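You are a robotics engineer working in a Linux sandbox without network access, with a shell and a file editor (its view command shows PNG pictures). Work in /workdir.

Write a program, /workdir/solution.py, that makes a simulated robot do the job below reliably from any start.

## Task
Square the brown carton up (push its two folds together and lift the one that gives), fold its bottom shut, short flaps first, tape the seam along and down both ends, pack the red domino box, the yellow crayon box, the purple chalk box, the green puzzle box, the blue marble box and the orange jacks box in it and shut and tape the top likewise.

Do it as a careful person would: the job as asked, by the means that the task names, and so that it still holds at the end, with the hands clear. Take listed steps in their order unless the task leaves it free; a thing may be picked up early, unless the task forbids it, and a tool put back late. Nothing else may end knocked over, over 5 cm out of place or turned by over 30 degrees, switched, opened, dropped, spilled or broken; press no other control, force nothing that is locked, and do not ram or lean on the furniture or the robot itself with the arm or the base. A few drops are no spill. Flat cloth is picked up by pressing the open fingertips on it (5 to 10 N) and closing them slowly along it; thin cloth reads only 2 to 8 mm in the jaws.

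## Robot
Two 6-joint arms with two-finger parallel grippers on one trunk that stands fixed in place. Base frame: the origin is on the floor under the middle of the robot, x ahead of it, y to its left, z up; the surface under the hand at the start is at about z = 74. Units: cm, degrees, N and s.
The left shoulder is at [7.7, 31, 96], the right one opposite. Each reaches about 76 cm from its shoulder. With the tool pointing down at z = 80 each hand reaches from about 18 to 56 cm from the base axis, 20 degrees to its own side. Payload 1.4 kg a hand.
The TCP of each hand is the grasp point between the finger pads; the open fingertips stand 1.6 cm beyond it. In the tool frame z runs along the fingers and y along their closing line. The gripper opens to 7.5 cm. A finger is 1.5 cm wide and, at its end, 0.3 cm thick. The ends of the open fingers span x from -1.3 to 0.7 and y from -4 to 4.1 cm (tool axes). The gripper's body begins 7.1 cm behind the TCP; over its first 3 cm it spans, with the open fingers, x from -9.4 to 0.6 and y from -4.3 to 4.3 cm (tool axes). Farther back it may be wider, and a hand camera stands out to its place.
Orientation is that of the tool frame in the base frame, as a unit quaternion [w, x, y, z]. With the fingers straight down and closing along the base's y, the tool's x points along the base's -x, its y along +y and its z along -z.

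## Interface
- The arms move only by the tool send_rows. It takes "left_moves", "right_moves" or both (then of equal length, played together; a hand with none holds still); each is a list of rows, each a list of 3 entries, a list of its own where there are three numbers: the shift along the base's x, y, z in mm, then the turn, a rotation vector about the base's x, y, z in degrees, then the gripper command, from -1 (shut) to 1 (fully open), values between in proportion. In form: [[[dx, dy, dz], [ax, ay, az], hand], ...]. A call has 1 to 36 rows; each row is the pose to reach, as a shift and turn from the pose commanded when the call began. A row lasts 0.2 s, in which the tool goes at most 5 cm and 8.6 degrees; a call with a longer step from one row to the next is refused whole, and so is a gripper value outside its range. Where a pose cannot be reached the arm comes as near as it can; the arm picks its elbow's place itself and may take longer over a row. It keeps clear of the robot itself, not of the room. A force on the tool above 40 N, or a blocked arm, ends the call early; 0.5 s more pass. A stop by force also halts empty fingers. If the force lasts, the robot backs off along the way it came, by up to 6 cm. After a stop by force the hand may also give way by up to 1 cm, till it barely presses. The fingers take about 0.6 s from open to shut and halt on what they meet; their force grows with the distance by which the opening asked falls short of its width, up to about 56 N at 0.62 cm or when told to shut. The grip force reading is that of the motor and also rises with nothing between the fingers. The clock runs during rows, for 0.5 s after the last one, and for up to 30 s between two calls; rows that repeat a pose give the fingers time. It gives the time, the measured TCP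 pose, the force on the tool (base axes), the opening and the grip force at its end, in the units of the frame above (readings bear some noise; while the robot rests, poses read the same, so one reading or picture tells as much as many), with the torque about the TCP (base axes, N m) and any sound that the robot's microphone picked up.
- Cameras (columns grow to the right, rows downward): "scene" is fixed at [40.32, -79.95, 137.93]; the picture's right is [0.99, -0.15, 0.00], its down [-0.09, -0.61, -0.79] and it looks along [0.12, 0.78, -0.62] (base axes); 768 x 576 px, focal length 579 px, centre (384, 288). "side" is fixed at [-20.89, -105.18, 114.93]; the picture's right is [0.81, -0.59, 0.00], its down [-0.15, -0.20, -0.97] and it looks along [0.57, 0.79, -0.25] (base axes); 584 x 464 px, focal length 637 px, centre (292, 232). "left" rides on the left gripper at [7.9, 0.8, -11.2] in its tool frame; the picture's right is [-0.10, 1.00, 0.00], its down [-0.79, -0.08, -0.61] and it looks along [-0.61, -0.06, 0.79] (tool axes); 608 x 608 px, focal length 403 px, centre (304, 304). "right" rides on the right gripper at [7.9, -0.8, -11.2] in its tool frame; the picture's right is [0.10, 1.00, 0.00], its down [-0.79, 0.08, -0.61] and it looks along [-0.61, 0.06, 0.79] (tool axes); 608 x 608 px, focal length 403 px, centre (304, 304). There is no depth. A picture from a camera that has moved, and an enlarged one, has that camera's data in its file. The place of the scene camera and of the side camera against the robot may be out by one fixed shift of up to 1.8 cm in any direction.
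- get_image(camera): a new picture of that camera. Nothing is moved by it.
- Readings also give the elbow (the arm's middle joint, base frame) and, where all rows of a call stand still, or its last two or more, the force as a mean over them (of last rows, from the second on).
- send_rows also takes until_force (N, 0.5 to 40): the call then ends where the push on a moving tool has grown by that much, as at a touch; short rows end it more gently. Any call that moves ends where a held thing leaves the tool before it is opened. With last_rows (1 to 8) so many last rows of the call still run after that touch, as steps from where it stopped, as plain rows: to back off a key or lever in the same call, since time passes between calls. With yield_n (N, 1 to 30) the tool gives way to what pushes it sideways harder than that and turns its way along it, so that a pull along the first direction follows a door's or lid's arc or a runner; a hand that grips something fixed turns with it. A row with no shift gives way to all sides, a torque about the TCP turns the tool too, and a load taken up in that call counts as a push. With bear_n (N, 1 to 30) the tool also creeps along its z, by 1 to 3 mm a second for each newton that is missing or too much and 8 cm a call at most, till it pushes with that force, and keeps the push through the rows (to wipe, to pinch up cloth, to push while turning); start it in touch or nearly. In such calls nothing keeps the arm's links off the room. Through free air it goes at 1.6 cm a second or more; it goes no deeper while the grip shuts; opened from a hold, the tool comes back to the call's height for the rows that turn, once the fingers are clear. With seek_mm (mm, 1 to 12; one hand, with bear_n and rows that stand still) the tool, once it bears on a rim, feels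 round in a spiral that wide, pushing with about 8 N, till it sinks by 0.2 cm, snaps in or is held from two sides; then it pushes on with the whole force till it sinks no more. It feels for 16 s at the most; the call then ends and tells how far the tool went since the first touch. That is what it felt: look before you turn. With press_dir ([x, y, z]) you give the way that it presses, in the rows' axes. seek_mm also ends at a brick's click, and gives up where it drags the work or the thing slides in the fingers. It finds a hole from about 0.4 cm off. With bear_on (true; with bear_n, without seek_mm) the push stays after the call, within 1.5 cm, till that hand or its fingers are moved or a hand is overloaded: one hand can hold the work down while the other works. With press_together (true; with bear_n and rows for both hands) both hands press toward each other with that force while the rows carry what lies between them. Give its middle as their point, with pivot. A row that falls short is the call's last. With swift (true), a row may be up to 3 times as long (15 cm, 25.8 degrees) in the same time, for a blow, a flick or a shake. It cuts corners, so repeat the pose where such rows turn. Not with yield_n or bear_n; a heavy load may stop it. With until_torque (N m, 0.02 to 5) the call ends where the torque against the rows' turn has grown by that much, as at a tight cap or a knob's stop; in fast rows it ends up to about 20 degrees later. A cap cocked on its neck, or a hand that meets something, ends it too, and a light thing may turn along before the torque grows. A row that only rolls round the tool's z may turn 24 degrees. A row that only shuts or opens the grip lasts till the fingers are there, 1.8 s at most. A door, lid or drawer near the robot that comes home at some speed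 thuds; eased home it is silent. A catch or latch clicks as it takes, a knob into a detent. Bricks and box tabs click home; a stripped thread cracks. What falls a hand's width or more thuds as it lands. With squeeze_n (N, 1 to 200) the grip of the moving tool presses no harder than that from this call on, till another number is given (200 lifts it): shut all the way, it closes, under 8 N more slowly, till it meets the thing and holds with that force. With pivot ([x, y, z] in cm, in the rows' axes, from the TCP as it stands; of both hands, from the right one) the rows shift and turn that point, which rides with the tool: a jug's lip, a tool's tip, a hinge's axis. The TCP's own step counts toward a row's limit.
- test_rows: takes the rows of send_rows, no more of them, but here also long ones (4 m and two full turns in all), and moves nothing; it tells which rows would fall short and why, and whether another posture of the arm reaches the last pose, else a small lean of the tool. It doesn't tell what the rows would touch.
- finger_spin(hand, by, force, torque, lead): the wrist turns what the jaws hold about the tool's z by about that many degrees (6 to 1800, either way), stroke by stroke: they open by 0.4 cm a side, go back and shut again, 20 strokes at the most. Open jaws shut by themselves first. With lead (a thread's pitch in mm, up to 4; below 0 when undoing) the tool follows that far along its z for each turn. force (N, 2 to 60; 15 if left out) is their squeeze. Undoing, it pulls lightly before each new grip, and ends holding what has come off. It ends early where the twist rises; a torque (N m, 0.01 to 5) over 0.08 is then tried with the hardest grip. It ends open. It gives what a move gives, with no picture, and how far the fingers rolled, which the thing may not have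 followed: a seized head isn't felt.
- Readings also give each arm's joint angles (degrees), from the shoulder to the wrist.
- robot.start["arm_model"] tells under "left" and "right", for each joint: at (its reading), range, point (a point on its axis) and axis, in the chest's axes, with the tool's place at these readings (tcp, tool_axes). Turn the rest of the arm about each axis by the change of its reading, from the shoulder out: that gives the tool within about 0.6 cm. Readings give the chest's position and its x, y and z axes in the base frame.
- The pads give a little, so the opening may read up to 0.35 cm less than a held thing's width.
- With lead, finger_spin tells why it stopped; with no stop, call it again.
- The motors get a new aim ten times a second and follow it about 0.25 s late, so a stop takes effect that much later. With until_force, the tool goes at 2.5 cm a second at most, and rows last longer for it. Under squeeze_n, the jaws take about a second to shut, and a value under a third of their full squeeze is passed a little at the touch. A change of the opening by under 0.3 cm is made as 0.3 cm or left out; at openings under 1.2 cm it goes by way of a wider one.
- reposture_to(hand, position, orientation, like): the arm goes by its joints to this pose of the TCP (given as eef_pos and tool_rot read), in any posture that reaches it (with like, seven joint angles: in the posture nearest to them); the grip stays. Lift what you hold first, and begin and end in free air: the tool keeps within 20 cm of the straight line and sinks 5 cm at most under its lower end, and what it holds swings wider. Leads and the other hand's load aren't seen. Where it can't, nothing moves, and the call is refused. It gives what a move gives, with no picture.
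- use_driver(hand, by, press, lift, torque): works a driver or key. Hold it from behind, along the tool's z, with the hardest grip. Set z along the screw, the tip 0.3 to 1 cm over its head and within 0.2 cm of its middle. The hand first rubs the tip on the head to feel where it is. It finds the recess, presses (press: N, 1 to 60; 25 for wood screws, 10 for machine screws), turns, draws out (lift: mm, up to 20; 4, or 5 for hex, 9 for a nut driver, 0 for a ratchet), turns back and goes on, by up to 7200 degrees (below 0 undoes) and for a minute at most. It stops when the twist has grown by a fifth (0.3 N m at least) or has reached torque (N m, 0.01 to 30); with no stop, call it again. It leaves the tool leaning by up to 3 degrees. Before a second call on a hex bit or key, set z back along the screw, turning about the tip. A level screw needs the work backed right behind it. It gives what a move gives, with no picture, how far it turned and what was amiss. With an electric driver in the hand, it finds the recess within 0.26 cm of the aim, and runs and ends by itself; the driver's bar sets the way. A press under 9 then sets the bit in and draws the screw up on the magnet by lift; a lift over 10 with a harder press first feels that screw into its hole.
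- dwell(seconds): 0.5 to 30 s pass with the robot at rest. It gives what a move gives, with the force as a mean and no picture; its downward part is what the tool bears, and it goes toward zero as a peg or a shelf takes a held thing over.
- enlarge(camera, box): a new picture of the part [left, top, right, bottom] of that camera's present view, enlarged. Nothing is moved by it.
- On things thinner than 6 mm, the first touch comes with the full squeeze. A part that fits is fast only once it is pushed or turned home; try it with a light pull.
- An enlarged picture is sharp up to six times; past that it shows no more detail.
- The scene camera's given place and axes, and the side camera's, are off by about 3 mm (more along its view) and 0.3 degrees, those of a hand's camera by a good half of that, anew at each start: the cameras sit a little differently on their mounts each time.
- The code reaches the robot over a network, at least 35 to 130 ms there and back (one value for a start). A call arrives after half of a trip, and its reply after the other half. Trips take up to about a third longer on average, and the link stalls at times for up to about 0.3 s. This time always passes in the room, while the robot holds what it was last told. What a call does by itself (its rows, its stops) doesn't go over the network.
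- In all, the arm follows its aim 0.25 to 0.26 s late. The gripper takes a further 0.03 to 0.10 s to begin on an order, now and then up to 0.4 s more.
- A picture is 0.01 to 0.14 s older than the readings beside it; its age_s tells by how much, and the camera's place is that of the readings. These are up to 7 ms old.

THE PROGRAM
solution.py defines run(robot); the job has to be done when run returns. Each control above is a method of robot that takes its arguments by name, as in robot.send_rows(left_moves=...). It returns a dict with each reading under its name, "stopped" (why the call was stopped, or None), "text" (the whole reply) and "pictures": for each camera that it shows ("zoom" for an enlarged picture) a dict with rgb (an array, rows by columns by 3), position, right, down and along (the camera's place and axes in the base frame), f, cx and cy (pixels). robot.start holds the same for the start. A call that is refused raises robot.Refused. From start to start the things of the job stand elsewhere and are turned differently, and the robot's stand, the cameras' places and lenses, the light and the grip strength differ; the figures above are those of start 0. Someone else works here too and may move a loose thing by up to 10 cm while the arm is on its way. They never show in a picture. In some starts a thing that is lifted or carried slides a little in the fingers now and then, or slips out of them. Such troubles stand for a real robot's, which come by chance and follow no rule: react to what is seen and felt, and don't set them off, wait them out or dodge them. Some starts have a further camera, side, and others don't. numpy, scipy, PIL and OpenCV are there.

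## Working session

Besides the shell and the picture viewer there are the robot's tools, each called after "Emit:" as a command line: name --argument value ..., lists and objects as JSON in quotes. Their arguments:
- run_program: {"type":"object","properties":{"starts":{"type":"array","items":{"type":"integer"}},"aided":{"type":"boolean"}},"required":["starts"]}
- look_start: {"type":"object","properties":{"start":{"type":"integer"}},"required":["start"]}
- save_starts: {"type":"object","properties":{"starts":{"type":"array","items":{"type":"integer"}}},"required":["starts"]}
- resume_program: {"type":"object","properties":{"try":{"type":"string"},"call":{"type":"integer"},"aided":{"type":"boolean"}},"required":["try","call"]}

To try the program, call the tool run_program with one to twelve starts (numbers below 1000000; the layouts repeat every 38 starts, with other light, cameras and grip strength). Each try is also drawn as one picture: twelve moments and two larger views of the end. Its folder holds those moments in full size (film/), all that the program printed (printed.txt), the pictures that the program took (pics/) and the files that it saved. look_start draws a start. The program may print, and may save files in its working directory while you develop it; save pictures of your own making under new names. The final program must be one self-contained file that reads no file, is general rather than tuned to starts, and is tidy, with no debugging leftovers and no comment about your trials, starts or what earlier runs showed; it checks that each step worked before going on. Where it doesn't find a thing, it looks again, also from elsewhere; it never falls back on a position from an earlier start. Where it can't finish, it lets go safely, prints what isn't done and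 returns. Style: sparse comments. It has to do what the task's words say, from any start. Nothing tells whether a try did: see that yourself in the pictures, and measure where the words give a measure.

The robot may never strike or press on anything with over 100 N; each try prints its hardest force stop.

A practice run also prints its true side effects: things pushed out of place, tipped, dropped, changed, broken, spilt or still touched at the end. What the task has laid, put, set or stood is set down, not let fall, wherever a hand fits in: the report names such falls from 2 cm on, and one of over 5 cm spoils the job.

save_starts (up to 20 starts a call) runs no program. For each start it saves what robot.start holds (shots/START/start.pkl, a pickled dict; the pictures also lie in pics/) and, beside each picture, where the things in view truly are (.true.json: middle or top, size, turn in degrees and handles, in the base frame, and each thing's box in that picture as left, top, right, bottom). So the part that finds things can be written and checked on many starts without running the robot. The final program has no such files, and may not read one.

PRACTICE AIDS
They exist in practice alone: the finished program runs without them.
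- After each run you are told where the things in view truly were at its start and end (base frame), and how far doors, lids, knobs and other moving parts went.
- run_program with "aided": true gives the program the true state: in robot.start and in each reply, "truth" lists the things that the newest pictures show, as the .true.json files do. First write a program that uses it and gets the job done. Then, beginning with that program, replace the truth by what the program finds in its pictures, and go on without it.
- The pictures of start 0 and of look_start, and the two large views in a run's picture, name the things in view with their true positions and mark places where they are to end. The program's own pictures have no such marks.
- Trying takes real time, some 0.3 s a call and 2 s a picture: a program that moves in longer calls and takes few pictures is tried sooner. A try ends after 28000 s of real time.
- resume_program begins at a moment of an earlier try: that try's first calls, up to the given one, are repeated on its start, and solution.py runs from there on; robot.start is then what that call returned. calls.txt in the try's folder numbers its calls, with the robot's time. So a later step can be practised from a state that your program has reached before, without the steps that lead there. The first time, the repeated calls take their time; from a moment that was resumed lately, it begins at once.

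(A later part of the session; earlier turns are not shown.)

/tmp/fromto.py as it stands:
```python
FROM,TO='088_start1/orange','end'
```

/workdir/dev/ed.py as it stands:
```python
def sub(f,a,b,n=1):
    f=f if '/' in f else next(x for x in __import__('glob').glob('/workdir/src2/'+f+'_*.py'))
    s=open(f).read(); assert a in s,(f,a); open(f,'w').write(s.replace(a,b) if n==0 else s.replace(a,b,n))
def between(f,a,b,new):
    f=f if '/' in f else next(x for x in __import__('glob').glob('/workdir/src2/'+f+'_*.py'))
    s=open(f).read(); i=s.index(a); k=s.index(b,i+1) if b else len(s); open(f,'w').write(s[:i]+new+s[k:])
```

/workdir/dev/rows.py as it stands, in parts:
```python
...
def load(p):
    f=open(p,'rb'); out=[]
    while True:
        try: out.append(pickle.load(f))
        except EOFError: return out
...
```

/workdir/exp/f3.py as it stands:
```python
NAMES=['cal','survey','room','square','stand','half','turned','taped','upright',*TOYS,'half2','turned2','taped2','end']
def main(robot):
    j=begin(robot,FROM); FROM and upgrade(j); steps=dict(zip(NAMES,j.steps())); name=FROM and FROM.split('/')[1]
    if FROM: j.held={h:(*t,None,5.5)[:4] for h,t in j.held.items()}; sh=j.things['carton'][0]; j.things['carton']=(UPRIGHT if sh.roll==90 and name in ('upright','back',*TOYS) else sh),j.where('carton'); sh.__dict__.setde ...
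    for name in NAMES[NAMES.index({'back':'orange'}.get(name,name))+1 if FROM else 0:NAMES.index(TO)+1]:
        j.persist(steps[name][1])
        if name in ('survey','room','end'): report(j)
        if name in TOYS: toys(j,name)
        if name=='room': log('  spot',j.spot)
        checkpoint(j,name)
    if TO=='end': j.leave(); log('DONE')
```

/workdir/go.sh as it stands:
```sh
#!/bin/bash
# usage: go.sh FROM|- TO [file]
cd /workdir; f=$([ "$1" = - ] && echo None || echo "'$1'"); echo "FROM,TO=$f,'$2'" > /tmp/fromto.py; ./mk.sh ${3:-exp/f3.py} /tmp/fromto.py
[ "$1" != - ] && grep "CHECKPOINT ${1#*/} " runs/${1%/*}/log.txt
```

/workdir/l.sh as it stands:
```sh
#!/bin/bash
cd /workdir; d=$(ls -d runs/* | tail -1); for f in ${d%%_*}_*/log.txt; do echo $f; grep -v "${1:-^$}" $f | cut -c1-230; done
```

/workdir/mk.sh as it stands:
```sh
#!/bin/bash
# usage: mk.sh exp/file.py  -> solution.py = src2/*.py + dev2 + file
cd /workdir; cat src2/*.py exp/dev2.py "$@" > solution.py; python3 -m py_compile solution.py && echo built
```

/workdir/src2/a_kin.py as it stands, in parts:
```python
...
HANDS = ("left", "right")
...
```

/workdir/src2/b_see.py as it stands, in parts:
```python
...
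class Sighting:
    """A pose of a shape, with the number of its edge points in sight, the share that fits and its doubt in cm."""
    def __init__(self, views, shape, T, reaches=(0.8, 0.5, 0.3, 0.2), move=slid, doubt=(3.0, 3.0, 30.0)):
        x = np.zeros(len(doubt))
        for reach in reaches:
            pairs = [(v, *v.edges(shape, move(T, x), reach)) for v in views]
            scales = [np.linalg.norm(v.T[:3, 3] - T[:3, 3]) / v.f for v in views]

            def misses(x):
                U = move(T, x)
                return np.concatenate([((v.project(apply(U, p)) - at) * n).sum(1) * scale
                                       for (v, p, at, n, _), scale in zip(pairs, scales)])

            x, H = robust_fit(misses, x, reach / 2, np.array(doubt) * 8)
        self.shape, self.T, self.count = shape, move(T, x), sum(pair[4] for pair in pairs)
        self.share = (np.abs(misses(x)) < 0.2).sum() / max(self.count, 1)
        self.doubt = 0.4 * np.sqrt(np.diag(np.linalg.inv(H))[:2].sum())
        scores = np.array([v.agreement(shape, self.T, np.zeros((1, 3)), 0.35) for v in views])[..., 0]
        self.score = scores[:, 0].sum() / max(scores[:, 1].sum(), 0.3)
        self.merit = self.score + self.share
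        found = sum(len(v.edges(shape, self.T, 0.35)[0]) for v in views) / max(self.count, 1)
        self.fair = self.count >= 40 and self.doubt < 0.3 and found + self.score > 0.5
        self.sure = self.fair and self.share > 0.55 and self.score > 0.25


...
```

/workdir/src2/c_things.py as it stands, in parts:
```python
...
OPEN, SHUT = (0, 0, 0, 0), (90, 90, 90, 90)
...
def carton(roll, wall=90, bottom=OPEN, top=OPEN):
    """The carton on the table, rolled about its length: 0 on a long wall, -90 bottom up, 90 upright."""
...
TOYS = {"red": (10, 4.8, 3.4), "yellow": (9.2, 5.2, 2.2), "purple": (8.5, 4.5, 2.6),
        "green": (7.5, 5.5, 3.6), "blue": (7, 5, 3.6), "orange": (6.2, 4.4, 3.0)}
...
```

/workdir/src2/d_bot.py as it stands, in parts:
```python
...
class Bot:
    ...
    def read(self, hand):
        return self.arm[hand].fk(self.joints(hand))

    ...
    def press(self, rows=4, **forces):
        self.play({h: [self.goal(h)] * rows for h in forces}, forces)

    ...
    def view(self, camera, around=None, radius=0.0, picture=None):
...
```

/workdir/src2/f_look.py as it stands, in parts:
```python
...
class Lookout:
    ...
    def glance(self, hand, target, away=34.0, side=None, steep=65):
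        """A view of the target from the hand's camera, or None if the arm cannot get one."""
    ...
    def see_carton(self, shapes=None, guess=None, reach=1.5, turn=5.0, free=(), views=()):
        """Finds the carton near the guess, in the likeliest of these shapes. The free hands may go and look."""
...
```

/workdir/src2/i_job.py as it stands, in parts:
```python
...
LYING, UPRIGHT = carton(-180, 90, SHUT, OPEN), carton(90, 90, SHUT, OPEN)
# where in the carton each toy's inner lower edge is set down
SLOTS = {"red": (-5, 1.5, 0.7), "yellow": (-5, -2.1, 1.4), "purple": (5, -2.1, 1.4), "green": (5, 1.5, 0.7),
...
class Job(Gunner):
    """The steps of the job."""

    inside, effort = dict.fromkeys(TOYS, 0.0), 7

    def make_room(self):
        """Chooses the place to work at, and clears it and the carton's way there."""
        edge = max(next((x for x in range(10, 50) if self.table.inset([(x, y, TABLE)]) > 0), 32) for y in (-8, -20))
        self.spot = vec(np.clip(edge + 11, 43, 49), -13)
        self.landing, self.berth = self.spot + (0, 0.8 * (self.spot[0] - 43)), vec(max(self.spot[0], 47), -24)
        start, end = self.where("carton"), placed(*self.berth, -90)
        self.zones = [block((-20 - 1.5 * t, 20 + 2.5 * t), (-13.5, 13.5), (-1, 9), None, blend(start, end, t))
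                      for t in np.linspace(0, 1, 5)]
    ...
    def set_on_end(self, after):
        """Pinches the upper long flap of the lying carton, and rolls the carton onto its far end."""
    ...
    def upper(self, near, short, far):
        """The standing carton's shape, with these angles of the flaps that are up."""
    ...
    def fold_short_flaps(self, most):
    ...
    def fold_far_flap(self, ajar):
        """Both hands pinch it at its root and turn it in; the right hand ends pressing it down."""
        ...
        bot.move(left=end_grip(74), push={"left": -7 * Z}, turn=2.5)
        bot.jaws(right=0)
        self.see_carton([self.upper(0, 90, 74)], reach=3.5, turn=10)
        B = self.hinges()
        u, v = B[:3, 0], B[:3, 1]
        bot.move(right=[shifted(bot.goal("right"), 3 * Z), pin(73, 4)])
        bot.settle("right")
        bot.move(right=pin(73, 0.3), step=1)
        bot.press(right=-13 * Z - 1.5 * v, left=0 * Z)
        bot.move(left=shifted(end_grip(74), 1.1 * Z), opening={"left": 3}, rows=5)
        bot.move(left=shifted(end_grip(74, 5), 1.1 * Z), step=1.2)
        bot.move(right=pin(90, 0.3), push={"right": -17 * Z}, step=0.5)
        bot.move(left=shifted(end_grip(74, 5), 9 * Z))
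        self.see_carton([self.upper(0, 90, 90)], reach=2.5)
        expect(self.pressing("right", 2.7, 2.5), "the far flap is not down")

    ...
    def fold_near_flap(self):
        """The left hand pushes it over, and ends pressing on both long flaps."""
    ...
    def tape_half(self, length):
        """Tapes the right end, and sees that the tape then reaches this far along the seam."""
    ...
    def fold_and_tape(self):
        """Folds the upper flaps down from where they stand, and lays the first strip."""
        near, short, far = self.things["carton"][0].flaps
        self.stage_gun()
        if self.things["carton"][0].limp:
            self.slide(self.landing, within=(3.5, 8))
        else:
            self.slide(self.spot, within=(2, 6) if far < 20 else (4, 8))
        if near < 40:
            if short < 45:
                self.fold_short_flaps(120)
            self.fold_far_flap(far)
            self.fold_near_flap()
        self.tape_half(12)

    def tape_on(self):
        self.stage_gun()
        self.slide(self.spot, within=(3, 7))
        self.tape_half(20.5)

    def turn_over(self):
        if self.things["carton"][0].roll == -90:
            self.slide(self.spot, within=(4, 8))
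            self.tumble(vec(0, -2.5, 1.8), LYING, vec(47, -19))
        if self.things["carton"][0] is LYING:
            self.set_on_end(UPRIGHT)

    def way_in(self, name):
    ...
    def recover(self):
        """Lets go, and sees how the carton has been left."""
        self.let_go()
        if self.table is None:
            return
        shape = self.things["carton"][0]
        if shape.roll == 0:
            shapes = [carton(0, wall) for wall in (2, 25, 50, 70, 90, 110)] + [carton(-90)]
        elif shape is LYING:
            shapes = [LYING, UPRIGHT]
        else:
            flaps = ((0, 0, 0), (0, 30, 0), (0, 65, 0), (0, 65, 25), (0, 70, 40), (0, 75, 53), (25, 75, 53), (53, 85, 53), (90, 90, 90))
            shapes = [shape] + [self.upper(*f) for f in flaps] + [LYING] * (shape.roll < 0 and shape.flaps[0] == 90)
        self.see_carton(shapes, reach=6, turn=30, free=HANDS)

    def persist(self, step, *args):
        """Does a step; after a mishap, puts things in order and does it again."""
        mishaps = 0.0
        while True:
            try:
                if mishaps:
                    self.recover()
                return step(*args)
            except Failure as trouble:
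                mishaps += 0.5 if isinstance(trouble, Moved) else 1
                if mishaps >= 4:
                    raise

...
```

Emit:
resume_program --try "088_start1" --call 1024 --aided true

```text
start 1: the program ran to its end; ended at 1962 s after 178 calls; force stops 0; side effects: none; picture: runs/095_start1/film.png
truly, at the start (base frame, cm): brown carton middle [47.9, -14.0, 74.2], turned -74.0 degrees; red domino box middle [34.4, 3.5, 75.7], turned -158.0 degrees; brown carton inside top [44.1, -15.1, 81.8], turned -74.0 degrees; yellow crayon box middle [45.2, 7.4, 75.1], turned 91.0 degrees; purple chalk box middle [55.9, 6.6, 75.3], turned 82.0 degrees; green puzzle box middle [64.9, 20.5, 75.8], turned 129.0 degrees; blue marble box middle [43.5, 23.9, 75.8], turned 42.0 degrees; orange jacks box middle [68.6, 4.9, 75.5], turned 124.0 degrees; brown carton left bottom flap middle [39.3, -12.8, 74.8], turned to 0.0 degrees (shut 90.0, open 0.0); brown carton front bottom flap middle [39.8, -16.3, 74.2], turned to 0.0 degrees (shut 90.0, open 0.0); brown carton back bottom flap middle [43.9, -30.7, 75.1], turned to 0.0 degrees (shut 90.0, open 0.0); brown carton left wall middle [47.0, -10.7, 74.8], turned to 2.0 degrees (shut 90.0, open 0.0); brown carton right bottom flap middle [45.2, -34.0, 74.4], turned to -0.0 degrees (shut 90.0, open 0.0); brown carton back wall middle [52.0, -28.5, 75.1], turned to 178.0 degrees (shut 90.0, open 0.0); brown carton left top flap middle [54.6, -8.5, 74.8], turned to 0.0 degrees (shut 90.0, open 0.0); brown carton right wall middle [52.9, -31.9, 74.4], turned to 2.0 degrees (shut 90.0, open 0.0)
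truly, at the end (base frame, cm): brown carton middle [33.8, -10.0, 78.7], turned 88.0 degrees; brown carton left top flap middle [41.0, -17.3, 82.9], turned to 90.0 degrees (shut 90.0, open 0.0); brown carton right top flap middle [41.9, -2.6, 82.9], turned to 90.0 degrees (shut 90.0, open 0.0); brown carton front top flap middle [37.6, -10.1, 83.3], turned to 90.2 degrees (shut 90.0, open 0.0); brown carton back top flap middle [45.3, -9.8, 83.3], turned to 90.3 degrees (shut 90.0, open 0.0); brown carton right wall middle [41.9, 1.2, 78.7], turned to 87.5 degrees (shut 90.0, open 0.0); brown carton left wall middle [41.0, -21.1, 78.7], turned to 87.5 degrees (shut 90.0, open 0.0); brown carton back wall middle [49.1, -9.9, 78.7], turned to 92.5 degrees (shut 90.0, open 0.0); brown carton front bottom flap middle [37.6, -10.1, 74.2], turned to 90.0 degrees (shut 90.0, open 0.0)
truly, parts that move: brown carton left bottom flap turns from 90 (shut) to 0 (open) degrees: 0 at the start, 0 to 89.7 on the way, 89.7 at the end; brown carton front bottom flap turns from 90 (shut) to 0 (open) degrees: 0 at the start, 0 to 90 on the way, 90 at the end; brown carton back bottom flap turns from 90 (shut) to 0 (open) degrees: 0 at the start, 0 to 90 on the way, 90 at the end; brown carton left wall turns from 90 (shut) to 0 (open) degrees: 2 at the start, 2 to 87.5 on the way, 87.5 at the end; brown carton right bottom flap turns from 90 (shut) to 0 (open) degrees: -0 at the start, -0 to 89.7 on the way, 89.7 at the end; brown carton back wall turns from 90 (shut) to 0 (open) degrees: 178 at the start, 92.5 to 178 on the way, 92.5 at the end; brown carton left top flap turns from 90 (shut) to 0 (open) degrees: 0 at the start, -0.6 to 125.7 on the way, 90 at the end; brown carton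 right wall turns from 90 (shut) to 0 (open) degrees: 2 at the start, 2 to 87.5 on the way, 87.5 at the end
```

```bash
cd /workdir && ./l.sh | cut -c1-200 | head -60; cat /tmp/flap3.txt; cat > /tmp/an.py <<'EOF'
import pickle,numpy as np
H,res=pickle.load(open('/tmp/flap3.pk','rb')); H=np.array(H)
res=[r for r in res if r[4][:,3].max()>.6]
def cls(f): return (int(f[0]>35)+int(f[0]>75), int(f[2]>20)+int(f[2]>75), f[1]>45)
def test(fn,show=False):
    bad=[(r,H[np.argmax(fn(r[4]))]) for r in res if cls(H[np.argmax(fn(r[4]))])!=cls(r[3])]
    if show:
        for r,h in bad: print('  ',r[:4],h, np.round(np.sort(fn(r[4]))[-2:],1))
    return len(bad),sum(r[1]==3 for r,h in bad)
print(len(res),'merit',test(lambda o:o[:,3]))
for c in (.2,.3,.4,.5):
    print(c,[(w,test(lambda o:o[:,1]-c*o[:,0]+w*o[:,2])) for w in (0,.5,1,2,9)])
test(lambda o:o[:,1]-.3*o[:,0]+1*o[:,2],True)
EOF
python3 /tmp/an.py
```

```text
runs/095_start1/log.txt
  see slide:1576>clamp:1554 (43.0,-13.0,-90)->(43.5,-13.2,-90) r90 w90 n355 sh0.80 sc0.45 v1 | [36.2, -12.8, 78.7] yaw 89.0 tilt 90 wall 87.4 fbf=90 lbf=90
  see fold_and_tape:2247>fold_short_flaps:2071 (43.5,-13.2,-90)->(43.6,-13.1,-91) r90 w90 n459 sh0.63 sc0.38 v3 | [36.2, -12.8, 78.7] yaw 89.0 tilt 90 wall 87.4 lbf=90 ltf=64 rbf=90 rtf=65
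  see fold_and_tape:2248>fold_far_flap:2151 (43.6,-13.1,-91)->(42.5,-12.6,-93) r90 w90 n110 sh0.88 sc0.83 v1 | [35.1, -12.5, 78.7] yaw 87.0 tilt 90 wall 87.4 bbf=90 btf=74 fbf=90 ltf=88 rbf=90 rtf=89
  see fold_and_tape:2248>fold_far_flap:2162 (42.5,-12.6,-93)->(41.2,-10.6,-92) r90 w90 n145 sh0.88 sc0.41 v1 | [33.8, -10.0, 78.7] yaw 88.0 tilt 90 wall 87.4 bbf=90 btf=90 fbf=90 lbf=90 ltf=90 rtf=90
  see fold_and_tape:2249>fold_near_flap:2195 (41.2,-10.6,-92)->(41.3,-10.0,-92) r90 w90 n269 sh0.86 sc0.41 v1 | [33.8, -10.0, 78.7] yaw 88.0 tilt 90 wall 87.4 bbf=90 btf=90 fbf=90 ftf=90 lbf=90 ltf=90
  held [-0.1 -0.   0.2  1.3 -0.5 -1. ] mid [ 40.2 -36.5  91.5] tilt 89 ([40.3, -36.0, 90.9], 90)
  held [-0.   0.1  0.   0.5 -0.2 -1.2] mid [ 40.7 -39.1 102.5] tilt 91 ([40.8, -38.4, 102.0], 91)
  see fold_and_tape:2250>tape_half:2226 (41.3,-10.0,-92)->(41.3,-9.7,-92) r90 w90 n270 sh0.59 sc0.38 v2 | [33.8, -10.0, 78.7] yaw 88.0 tilt 90 wall 87.5 bbf=90 btf=90 fbf=90 ftf=90 ltf=90 rbf=90 rtf=9
  tape [ 6.8 15.8] rips 9 True
  see tape_half:2229>let_up:2235 (41.3,-9.7,-92)->(41.2,-10.1,-92) r90 w90 n784 sh0.61 sc0.38 v3 | [33.8, -10.0, 78.7] yaw 88.0 tilt 90 wall 87.5 bbf=90 btf=90 fbf=90 ftf=90 lbf=90 ltf=90 rbf=90 rtf=9
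ABORT AttributeError("Can't get local object 'main.<locals>.<lambda>'") [('main', 2590), ('go_on', 2578), ('checkpoint', 2434)]
  TRUE abort [33.8, -10.0, 78.7] yaw 88.0 tilt 90 wall 87.5 btf=90 fbf=90 ftf=90 lbf=90 ltf=90 rbf=90 rtf=90
98 merit (19, 4)
0.2 [(0, (10, 1)), (0.5, (9, 0)), (1, (11, 0)), (2, (11, 0)), (9, (15, 1))]
0.3 [(0, (10, 1)), (0.5, (9, 0)), (1, (11, 0)), (2, (13, 1)), (9, (15, 1))]
0.4 [(0, (9, 0)), (0.5, (10, 0)), (1, (13, 1)), (2, (13, 1)), (9, (15, 1))]
0.5 [(0, (12, 2)), (0.5, (12, 1)), (1, (11, 1)), (2, (13, 1)), (9, (15, 1))]
   ('088_start1/s045', 1, -90, (0, 63, -1)) [ 0 30  0] [195.9 202.2]
   ('088_start1/s062', 1, -90, (90, 90, 90)) [ 0 90 90] [143.4 143.7]
   ('088_start1/s102', 2, -90, (90, 90, 90)) [42 88 42] [229.6 235.1]
   ('088_start2/s096', 1, -90, (90, 90, 90)) [ 0 70 25] [140.5 144.3]
   ('088_start2/s122', 1, -90, (90, 90, 90)) [ 0 90 90] [130.6 134.6]
   ('088_start2/s145', 1, -90, (90, 90, 90)) [ 0 90 90] [149. 160.]
   ('088_start3/s045', 1, -90, (-1, 90, 90)) [90 90 90] [232.2 237.5]
   ('088_start3/s093', 1, -90, (90, 90, 90)) [ 0 88 53] [133.6 139.6]
   ('088_start7/s049', 1, -90, (-1, 90, 90)) [90 90 90] [82.5 90.2]
   ('088_start8/s054', 1, -90, (90, 90, 90)) [ 0 85 42] [208.7 210.2]
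   ('094_start1/s183', 2, 90, (11, 88, 53)) [53 88 53] [328.2 401. ]
```

```bash
cd /workdir && grep "fold_near_flap\|fold_far_flap" runs/095_start1/trace.txt | sed -n '15,48p' | sed 's/fold_and_tape:[0-9]*>//' | cut -c1-190
```

```text
1091 fold_far_flap:2135 l [50.4 -7.5 83.8] e[-0.3 -0.   0.2] r1 w1.95 r [ 50.5 -19.2  83.7] e[ 0.  -0.1  0.1] r1 w0.3 p[-0. -0. -5.]
1092 fold_far_flap:2136 l [46.8 -5.  85.9] e[-0.2  0.1 -0.8] r1 w1.95 r [ 50.6 -19.1  83.7] e[0.  0.  0.1] r1 w0.3 p[-0. -0. -5.]
1093 fold_far_flap:2142>settle:802 l [46.9 -5.1 86.4] e[-0.1 -0.1 -0.3] r0 w1.95 r [ 50.6 -19.1  83.7] e[0.  0.  0.1] r1 w0.3 p[-0. -0. -5.]
1094 fold_far_flap:2143>jaws:828 l [47.1 -5.2 86.8] e[ 0.1 -0.2  0.1] r0 w0.3 r [ 50.6 -19.1  83.7] e[0.  0.  0.1] r1 w0.3 p[-0. -0. -5.]
1095 fold_far_flap:2145 l [47.  -5.1 86.6] e[ 0.  -0.1 -0.1] r1 w0.3 p[-0. -0. -6.] r [ 50.6 -19.   83.9] e[0.1 0.1 0.3] r0 w0.3
1096 fold_far_flap:2147>jaws:828 l [47.  -5.1 86.6] e[ 0.  -0.1 -0.1] r1 w0.3 p[-0. -0. -6.] r [ 51.1 -19.   84.5] e[0.6 0.1 0.9] r2 w1.98
1097 fold_far_flap:2148 l [46.5 -5.4 86.6] e[-0.5 -0.4 -0.1] r2 w0.3 p[-0. -0. -6.] r [ 43.8 -24.1  89.5] e[0.2 0.1 0.5] r1 w2.01
1098 fold_far_flap:2149 l [45.2 -5.3 84.3] e[-0.8 -0.3 -0.4] r2 w0.3 p[-0. -0. -7.]
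1099 fold_far_flap:2150>jaws:828 l [45.2 -5.3 84.3] e[-0.8 -0.3 -0.5] r1 w0.3 p[-0. -0. -7.] r [ 43.7 -24.1  89.5] e[0.1 0.2 0.4] r1 w0.0
1101 fold_far_flap:2154 l [45.2 -5.2 84.3] e[-0.8 -0.3 -0.5] r1 w0.3 p[-0. -0. -7.] r [ 46.5 -14.5  88.9] e[ 0.1 -0.1  0.4] r1 w0.0
1102 fold_far_flap:2155>settle:802 l [45.2 -5.2 84.3] e[-0.8 -0.3 -0.5] r1 w0.3 p[-0. -0. -7.] r [ 46.3 -14.3  88.5] e[ 0.  0. -0.] r0 w0.0
1103 fold_far_flap:2156 l [45.2 -5.3 84.2] e[-0.8 -0.3 -0.5] r1 w0.3 p[-0. -0. -7.] r [ 45.5 -14.2  85.3] e[0.2 0.1 0.4] r1 w0.0
1104 fold_far_flap:2157 l [45.2 -5.3 84.5] e[-0.7 -0.3 -0.3] r2 w0.3 r [ 45.5 -14.3  84.8] e[ 0.3  0.  -0.2] r0 w0.0 p[ -1.   0. -13.]
1105 fold_far_flap:2158 l [44.9 -4.6 85.2] e[-0.3 -0.1 -0.6] r1 w3.04 r [ 45.3 -14.3  84.3] e[ 0.   0.  -0.6] r1 w0.0 p[ -1.   0. -13.]
1106 fold_far_flap:2159 l [42.9 -0.4 84.9] e[-1.3 -0.7 -1.3] r3 w3.04 r [ 44.4 -14.   84.1] e[-0.9  0.3 -0.9] r3 w0.0 p[ -1.   0. -13.]
1107 fold_far_flap:2160 r [ 44.8 -13.8  83.7] e[-0.1  0.5  0.2] r1 w0.0 p[ -0.  -0. -17.]
1108 fold_far_flap:2161 l [43.3  0.5 93.5] e[-0.9  0.2 -0.6] r1 w3.04 r [ 45.3 -13.6  83.5] e[ 0.4  0.7 -0.1] r2 w0.0 p[ -0.  -0. -17.]
1110 fold_near_flap:2181>jaws:828 l [43.3  0.4 93.5] e[-0.9  0.1 -0.6] r1 w3.63 r [ 45.3 -13.6  83.5] e[ 0.4  0.7 -0.1] r2 w0.0 p[ -0.  -0. -17.]
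1111 fold_near_flap:2182>travel:883 l [32.  -7.1 93.8] e[ 0.1  0.2 -0.3] r1 w3.63 r [ 45.2 -13.6  83.5] e[ 0.3  0.7 -0.1] r2 w0.0 p[ -0.  -0. -17.]
1112 fold_near_flap:2183>settle:802 l [31.9 -7.2 93.9] e[ 0.   0.  -0.2] r1 w3.63 r [ 45.2 -13.6  83.5] e[ 0.3  0.7 -0.1] r2 w0.0 p[ -0.  -0. -17.]
1113 fold_near_flap:2183>settle:802 l [31.8 -7.2 94.1] e[-0.1 -0.  -0. ] r0 w3.63 r [ 45.2 -13.6  83.5] e[ 0.3  0.7 -0.1] r2 w0.0 p[ -0.  -0. -17.]
1114 fold_near_flap:2184 l [31.7 -7.3 89.2] e[-0.2 -0.1  0.1] r1 w3.63 r [ 45.2 -13.6  83.5] e[ 0.3  0.7 -0.1] r2 w0.0 p[ -0.  -0. -17.]
1115 fold_near_flap:2189 l [33.6 -7.5 89.6] e[ 0.1 -0.3  0.4] r2 w3.63 p[ 1. -0.  0.] r [ 45.2 -13.7  83.4] e[ 0.3  0.5 -0.1] r2 w0.0 p[  0.  -0. -19.]
1116 fold_near_flap:2189 l [34.5 -7.5 89.5] e[ 0.2 -0.2  0.4] r1 w3.66 p[ 3. -0. -1.] r [ 45.2 -13.7  83.4] e[ 0.3  0.6 -0.1] r2 w0.0 p[  0.  -0. -19.]
1117 fold_near_flap:2189 l [35.4 -7.5 89.3] e[ 0.  -0.1  0.4] r1 w3.66 p[ 5. -0. -2.] r [ 45.2 -13.7  83.4] e[ 0.2  0.6 -0.1] r2 w0.0 p[  0.  -0. -19.]
1118 fold_near_flap:2189 l [36.8 -7.5 88.7] e[ 0.3 -0.1  0.3] r1 w3.66 p[ 5. -0. -3.] r [ 45.2 -13.7  83.4] e[ 0.2  0.6 -0.1] r2 w0.0 p[  0.  -0. -19.]
1119 fold_near_flap:2189 l [38.1 -7.5 87.7] e[ 0.5 -0.1  0.1] r2 w3.66 p[ 5. -0. -5.] r [ 45.2 -13.7  83.4] e[ 0.2  0.6 -0.1] r2 w0.0 p[  0.  -0. -19.]
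1120 fold_near_flap:2189 l [39.2 -7.5 86.2] e[ 0.6 -0.  -0.3] r2 w3.63 p[ 4. -0. -6.] r [ 45.2 -13.7  83.4] e[ 0.2  0.6 -0.1] r2 w0.0 p[  0.  -0. -19.]
1121 fold_near_flap:2189 l [39.8 -7.6 84.5] e[ 0.5 -0.  -0.6] r2 w3.63 p[ 2. -0. -8.] r [ 45.2 -13.7  83.4] e[ 0.2  0.6 -0.1] r2 w0.0 p[  0.  -0. -19.]
1122 fold_near_flap:2189 l [39.8 -7.6 83.1] e[ 0.2 -0.1 -0.5] r2 w3.63 p[  0.  -0. -10.] r [ 45.2 -13.7  83.4] e[ 0.2  0.6 -0.1] r2 w0.0 p[  0.  -0. -19.]
1124 fold_near_flap:2193 l [41.4 -7.9 83.2] e[ 0.   0.1 -0.7] r1 w3.6 p[ -0.  -0. -24.] r [ 45.3 -13.5  83.9] e[0.4 0.8 0.3] r3 w0.0 p[-0. -0. -3.]
1125 fold_near_flap:2194 l [41.4 -7.9 83.2] e[ 0.   0.1 -0.7] r1 w3.6 p[ -0.  -0. -24.] r [ 45.2 -16.9  88.1] e[ 0.3  0.4 -0.4] r0 w0.0
```

```bash
cd /workdir && cat > /tmp/e.py <<'EOF'
exec(open('/workdir/dev/ed.py').read())
sub('b','''        self.merit = self.score + self.share
''','''        self.merit, self.evidence = self.score + self.share, self.count * (self.share + self.score / 2 - 0.3)
''')
sub('i','''        bot.press(right=-13 * Z - 1.5 * v, left=0 * Z)''','''        bot.press(right=-13 * Z - 1.0 * v + 1.5 * u, left=0 * Z)''')
between('i','''        else:
            flaps = ((0, 0, 0), (0, 30, 0)''','''    def persist(''','''        else:
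            shapes = [shape] + [self.upper(*f) for f in FLAP_STATES[::2]] + [LYING] * (shape.roll < 0 and shape.flaps[0] == 90)
        views = self.see_carton(shapes, reach=6, turn=30, free=HANDS)
        shape, T = self.things["carton"]
        if shape.roll % 180:
            views += filter(None, (self.glance(h, T[:3, 3] + shape.middle * Z, 40) for h in HANDS
                                   if all(view.camera != h for view in views)))
            seen = max((Sighting(views, self.upper(*f), T) for f in FLAP_STATES), key=lambda s: s.evidence)
            self.things["carton"] = UPRIGHT if shape.roll > 0 and not any(seen.shape.flaps) else seen.shape, seen.T

''')
sub('i','''# where in the carton each toy''','''# the angles at which the near, the short and the far upper flaps may be left standing
FLAP_STATES = [(0, 0, 0), (0, 30, 0), (0, 65, 0), (0, 70, 25), (0, 85, 42), (0, 88, 53), (53, 88, 53), (25, 88, 53),
               (90, 90, 90), (42, 88, 42)]
# where in the carton each toy''')
sub('i','if mishaps >= 4:','if mishaps >= 5:')
EOF
python3 /tmp/e.py; cat dev/ed.py; sed -n '/def recover/,/def persist/p' src2/i_job.py; python3 - <<'EOF'
exec(open('/workdir/dev/V.py').read())
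print(carton(90, 90, SHUT, (0,0,0,0)) is UPRIGHT, carton(-90,90,(0,0,0,0),OPEN) is carton(-90))
EOF
```

```text
def sub(f,a,b,n=1):
    f=f if '/' in f else next(x for x in __import__('glob').glob('/workdir/src2/'+f+'_*.py'))
    s=open(f).read(); assert a in s,(f,a); open(f,'w').write(s.replace(a,b) if n==0 else s.replace(a,b,n))
def between(f,a,b,new):
    f=f if '/' in f else next(x for x in __import__('glob').glob('/workdir/src2/'+f+'_*.py'))
    s=open(f).read(); i=s.index(a); k=s.index(b,i+1) if b else len(s); open(f,'w').write(s[:i]+new+s[k:])
    def recover(self):
        """Lets go, and sees how the carton has been left."""
        self.let_go()
        if self.table is None:
            return
        shape = self.things["carton"][0]
        if shape.roll == 0:
            shapes = [carton(0, wall) for wall in (2, 25, 50, 70, 90, 110)] + [carton(-90)]
        elif shape is LYING:
            shapes = [LYING, UPRIGHT]
        else:
            shapes = [shape] + [self.upper(*f) for f in FLAP_STATES[::2]] + [LYING] * (shape.roll < 0 and shape.flaps[0] == 90)
        views = self.see_carton(shapes, reach=6, turn=30, free=HANDS)
        shape, T = self.things["carton"]
        if shape.roll % 180:
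            views += filter(None, (self.glance(h, T[:3, 3] + shape.middle * Z, 40) for h in HANDS
                                   if all(view.camera != h for view in views)))
            seen = max((Sighting(views, self.upper(*f), T) for f in FLAP_STATES), key=lambda s: s.evidence)
            self.things["carton"] = UPRIGHT if shape.roll > 0 and not any(seen.shape.flaps) else seen.shape, seen.T

    def persist(self, step, *args):
True False
```

```bash
cd /workdir && cat > /tmp/e.py <<'EOF'
exec(open('/workdir/dev/ed.py').read())
between('i','FLAP_STATES = ','# where in the carton','''FLAP_STATES = [(0, 0, 0), (0, 30, 0), (0, 65, 0), (0, 70, 25), (0, 85, 42), (0, 88, 53), (25, 88, 53), (42, 88, 42),
               (53, 88, 53), (90, 90, 90)]
''')
between('i','''            shapes = [shape] + [self.upper(*f) for f in FLAP_STATES[::2]]''','''    def persist(''','''            shapes = [self.upper(*f) for f in self.flap_states] + [LYING] * (shape.roll < 0 and shape.flaps[0] == 90)
        views = self.see_carton(shapes, reach=6, turn=30, free=HANDS)
        shape, T = self.things["carton"]
        if shape.roll % 180 and len(self.flap_states) > 1:
            views += filter(None, (self.glance(h, T[:3, 3] + shape.middle * Z, 40) for h in HANDS
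                                   if all(view.camera != h for view in views)))
            seen = max((Sighting(views, self.upper(*f), T) for f in self.flap_states), key=lambda s: s.evidence)
            self.things["carton"] = seen.shape, seen.T

''')
sub('i','''    inside, effort = dict.fromkeys(TOYS, 0.0), 7
''','''    inside, effort, flap_states = dict.fromkeys(TOYS, 0.0), 7, FLAP_STATES[:1]
''')
sub('i','''            if short < 45:
                self.fold_short_flaps(120)
            self.fold_far_flap(far)
            self.fold_near_flap()
        self.tape_half(12)
''','''            if short < 45:
                self.flap_states = FLAP_STATES[:3]
                self.fold_short_flaps(120)
            self.flap_states = FLAP_STATES[2:7]
            self.fold_far_flap(far)
            self.flap_states = FLAP_STATES[4:9]
            self.fold_near_flap()
        self.flap_states = FLAP_STATES[5:]
        self.tape_half(12)
''')
sub('i','''        if self.things["carton"][0] is LYING:
            self.set_on_end(UPRIGHT)''','''        if self.things["carton"][0] is LYING:
            self.flap_states = FLAP_STATES[:1]
            self.set_on_end(UPRIGHT)''')
EOF
python3 /tmp/e.py; ./go.sh - end; cat dry.sh; time ./dry.sh 2 -f -e 2>&1 | tail -12 | cut -c1-200
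```

```text
built
#!/bin/bash
cd /workdir; python3 dev/dry.py "$@" 2>&1 | cut -c1-210 | awk '/^[0-9]+:/{printf "\n%s %s ",$1,($0 ~ /\{.+\}/)?substr($0,index($0,"{")):""; next}{gsub(/  !! /,""); printf "| %s ",substr($0,1,130)}' | cut -c1-330; echo

2:  | ROOM push_short_flaps:2097 left -0.8 | ROOM push_short_flaps:2097 right -0.8 | ROOM fold_near_flap:2192 left -0.1 | ROOM fold_near_flap:2196 left -0.9 | ROOM fold_near_flap:2196 right -0.9 

real	0m33.218s
user	0m30.301s
sys	0m0.691s
```

```bash
cd /workdir && ./go.sh - end
```

```text
built
```

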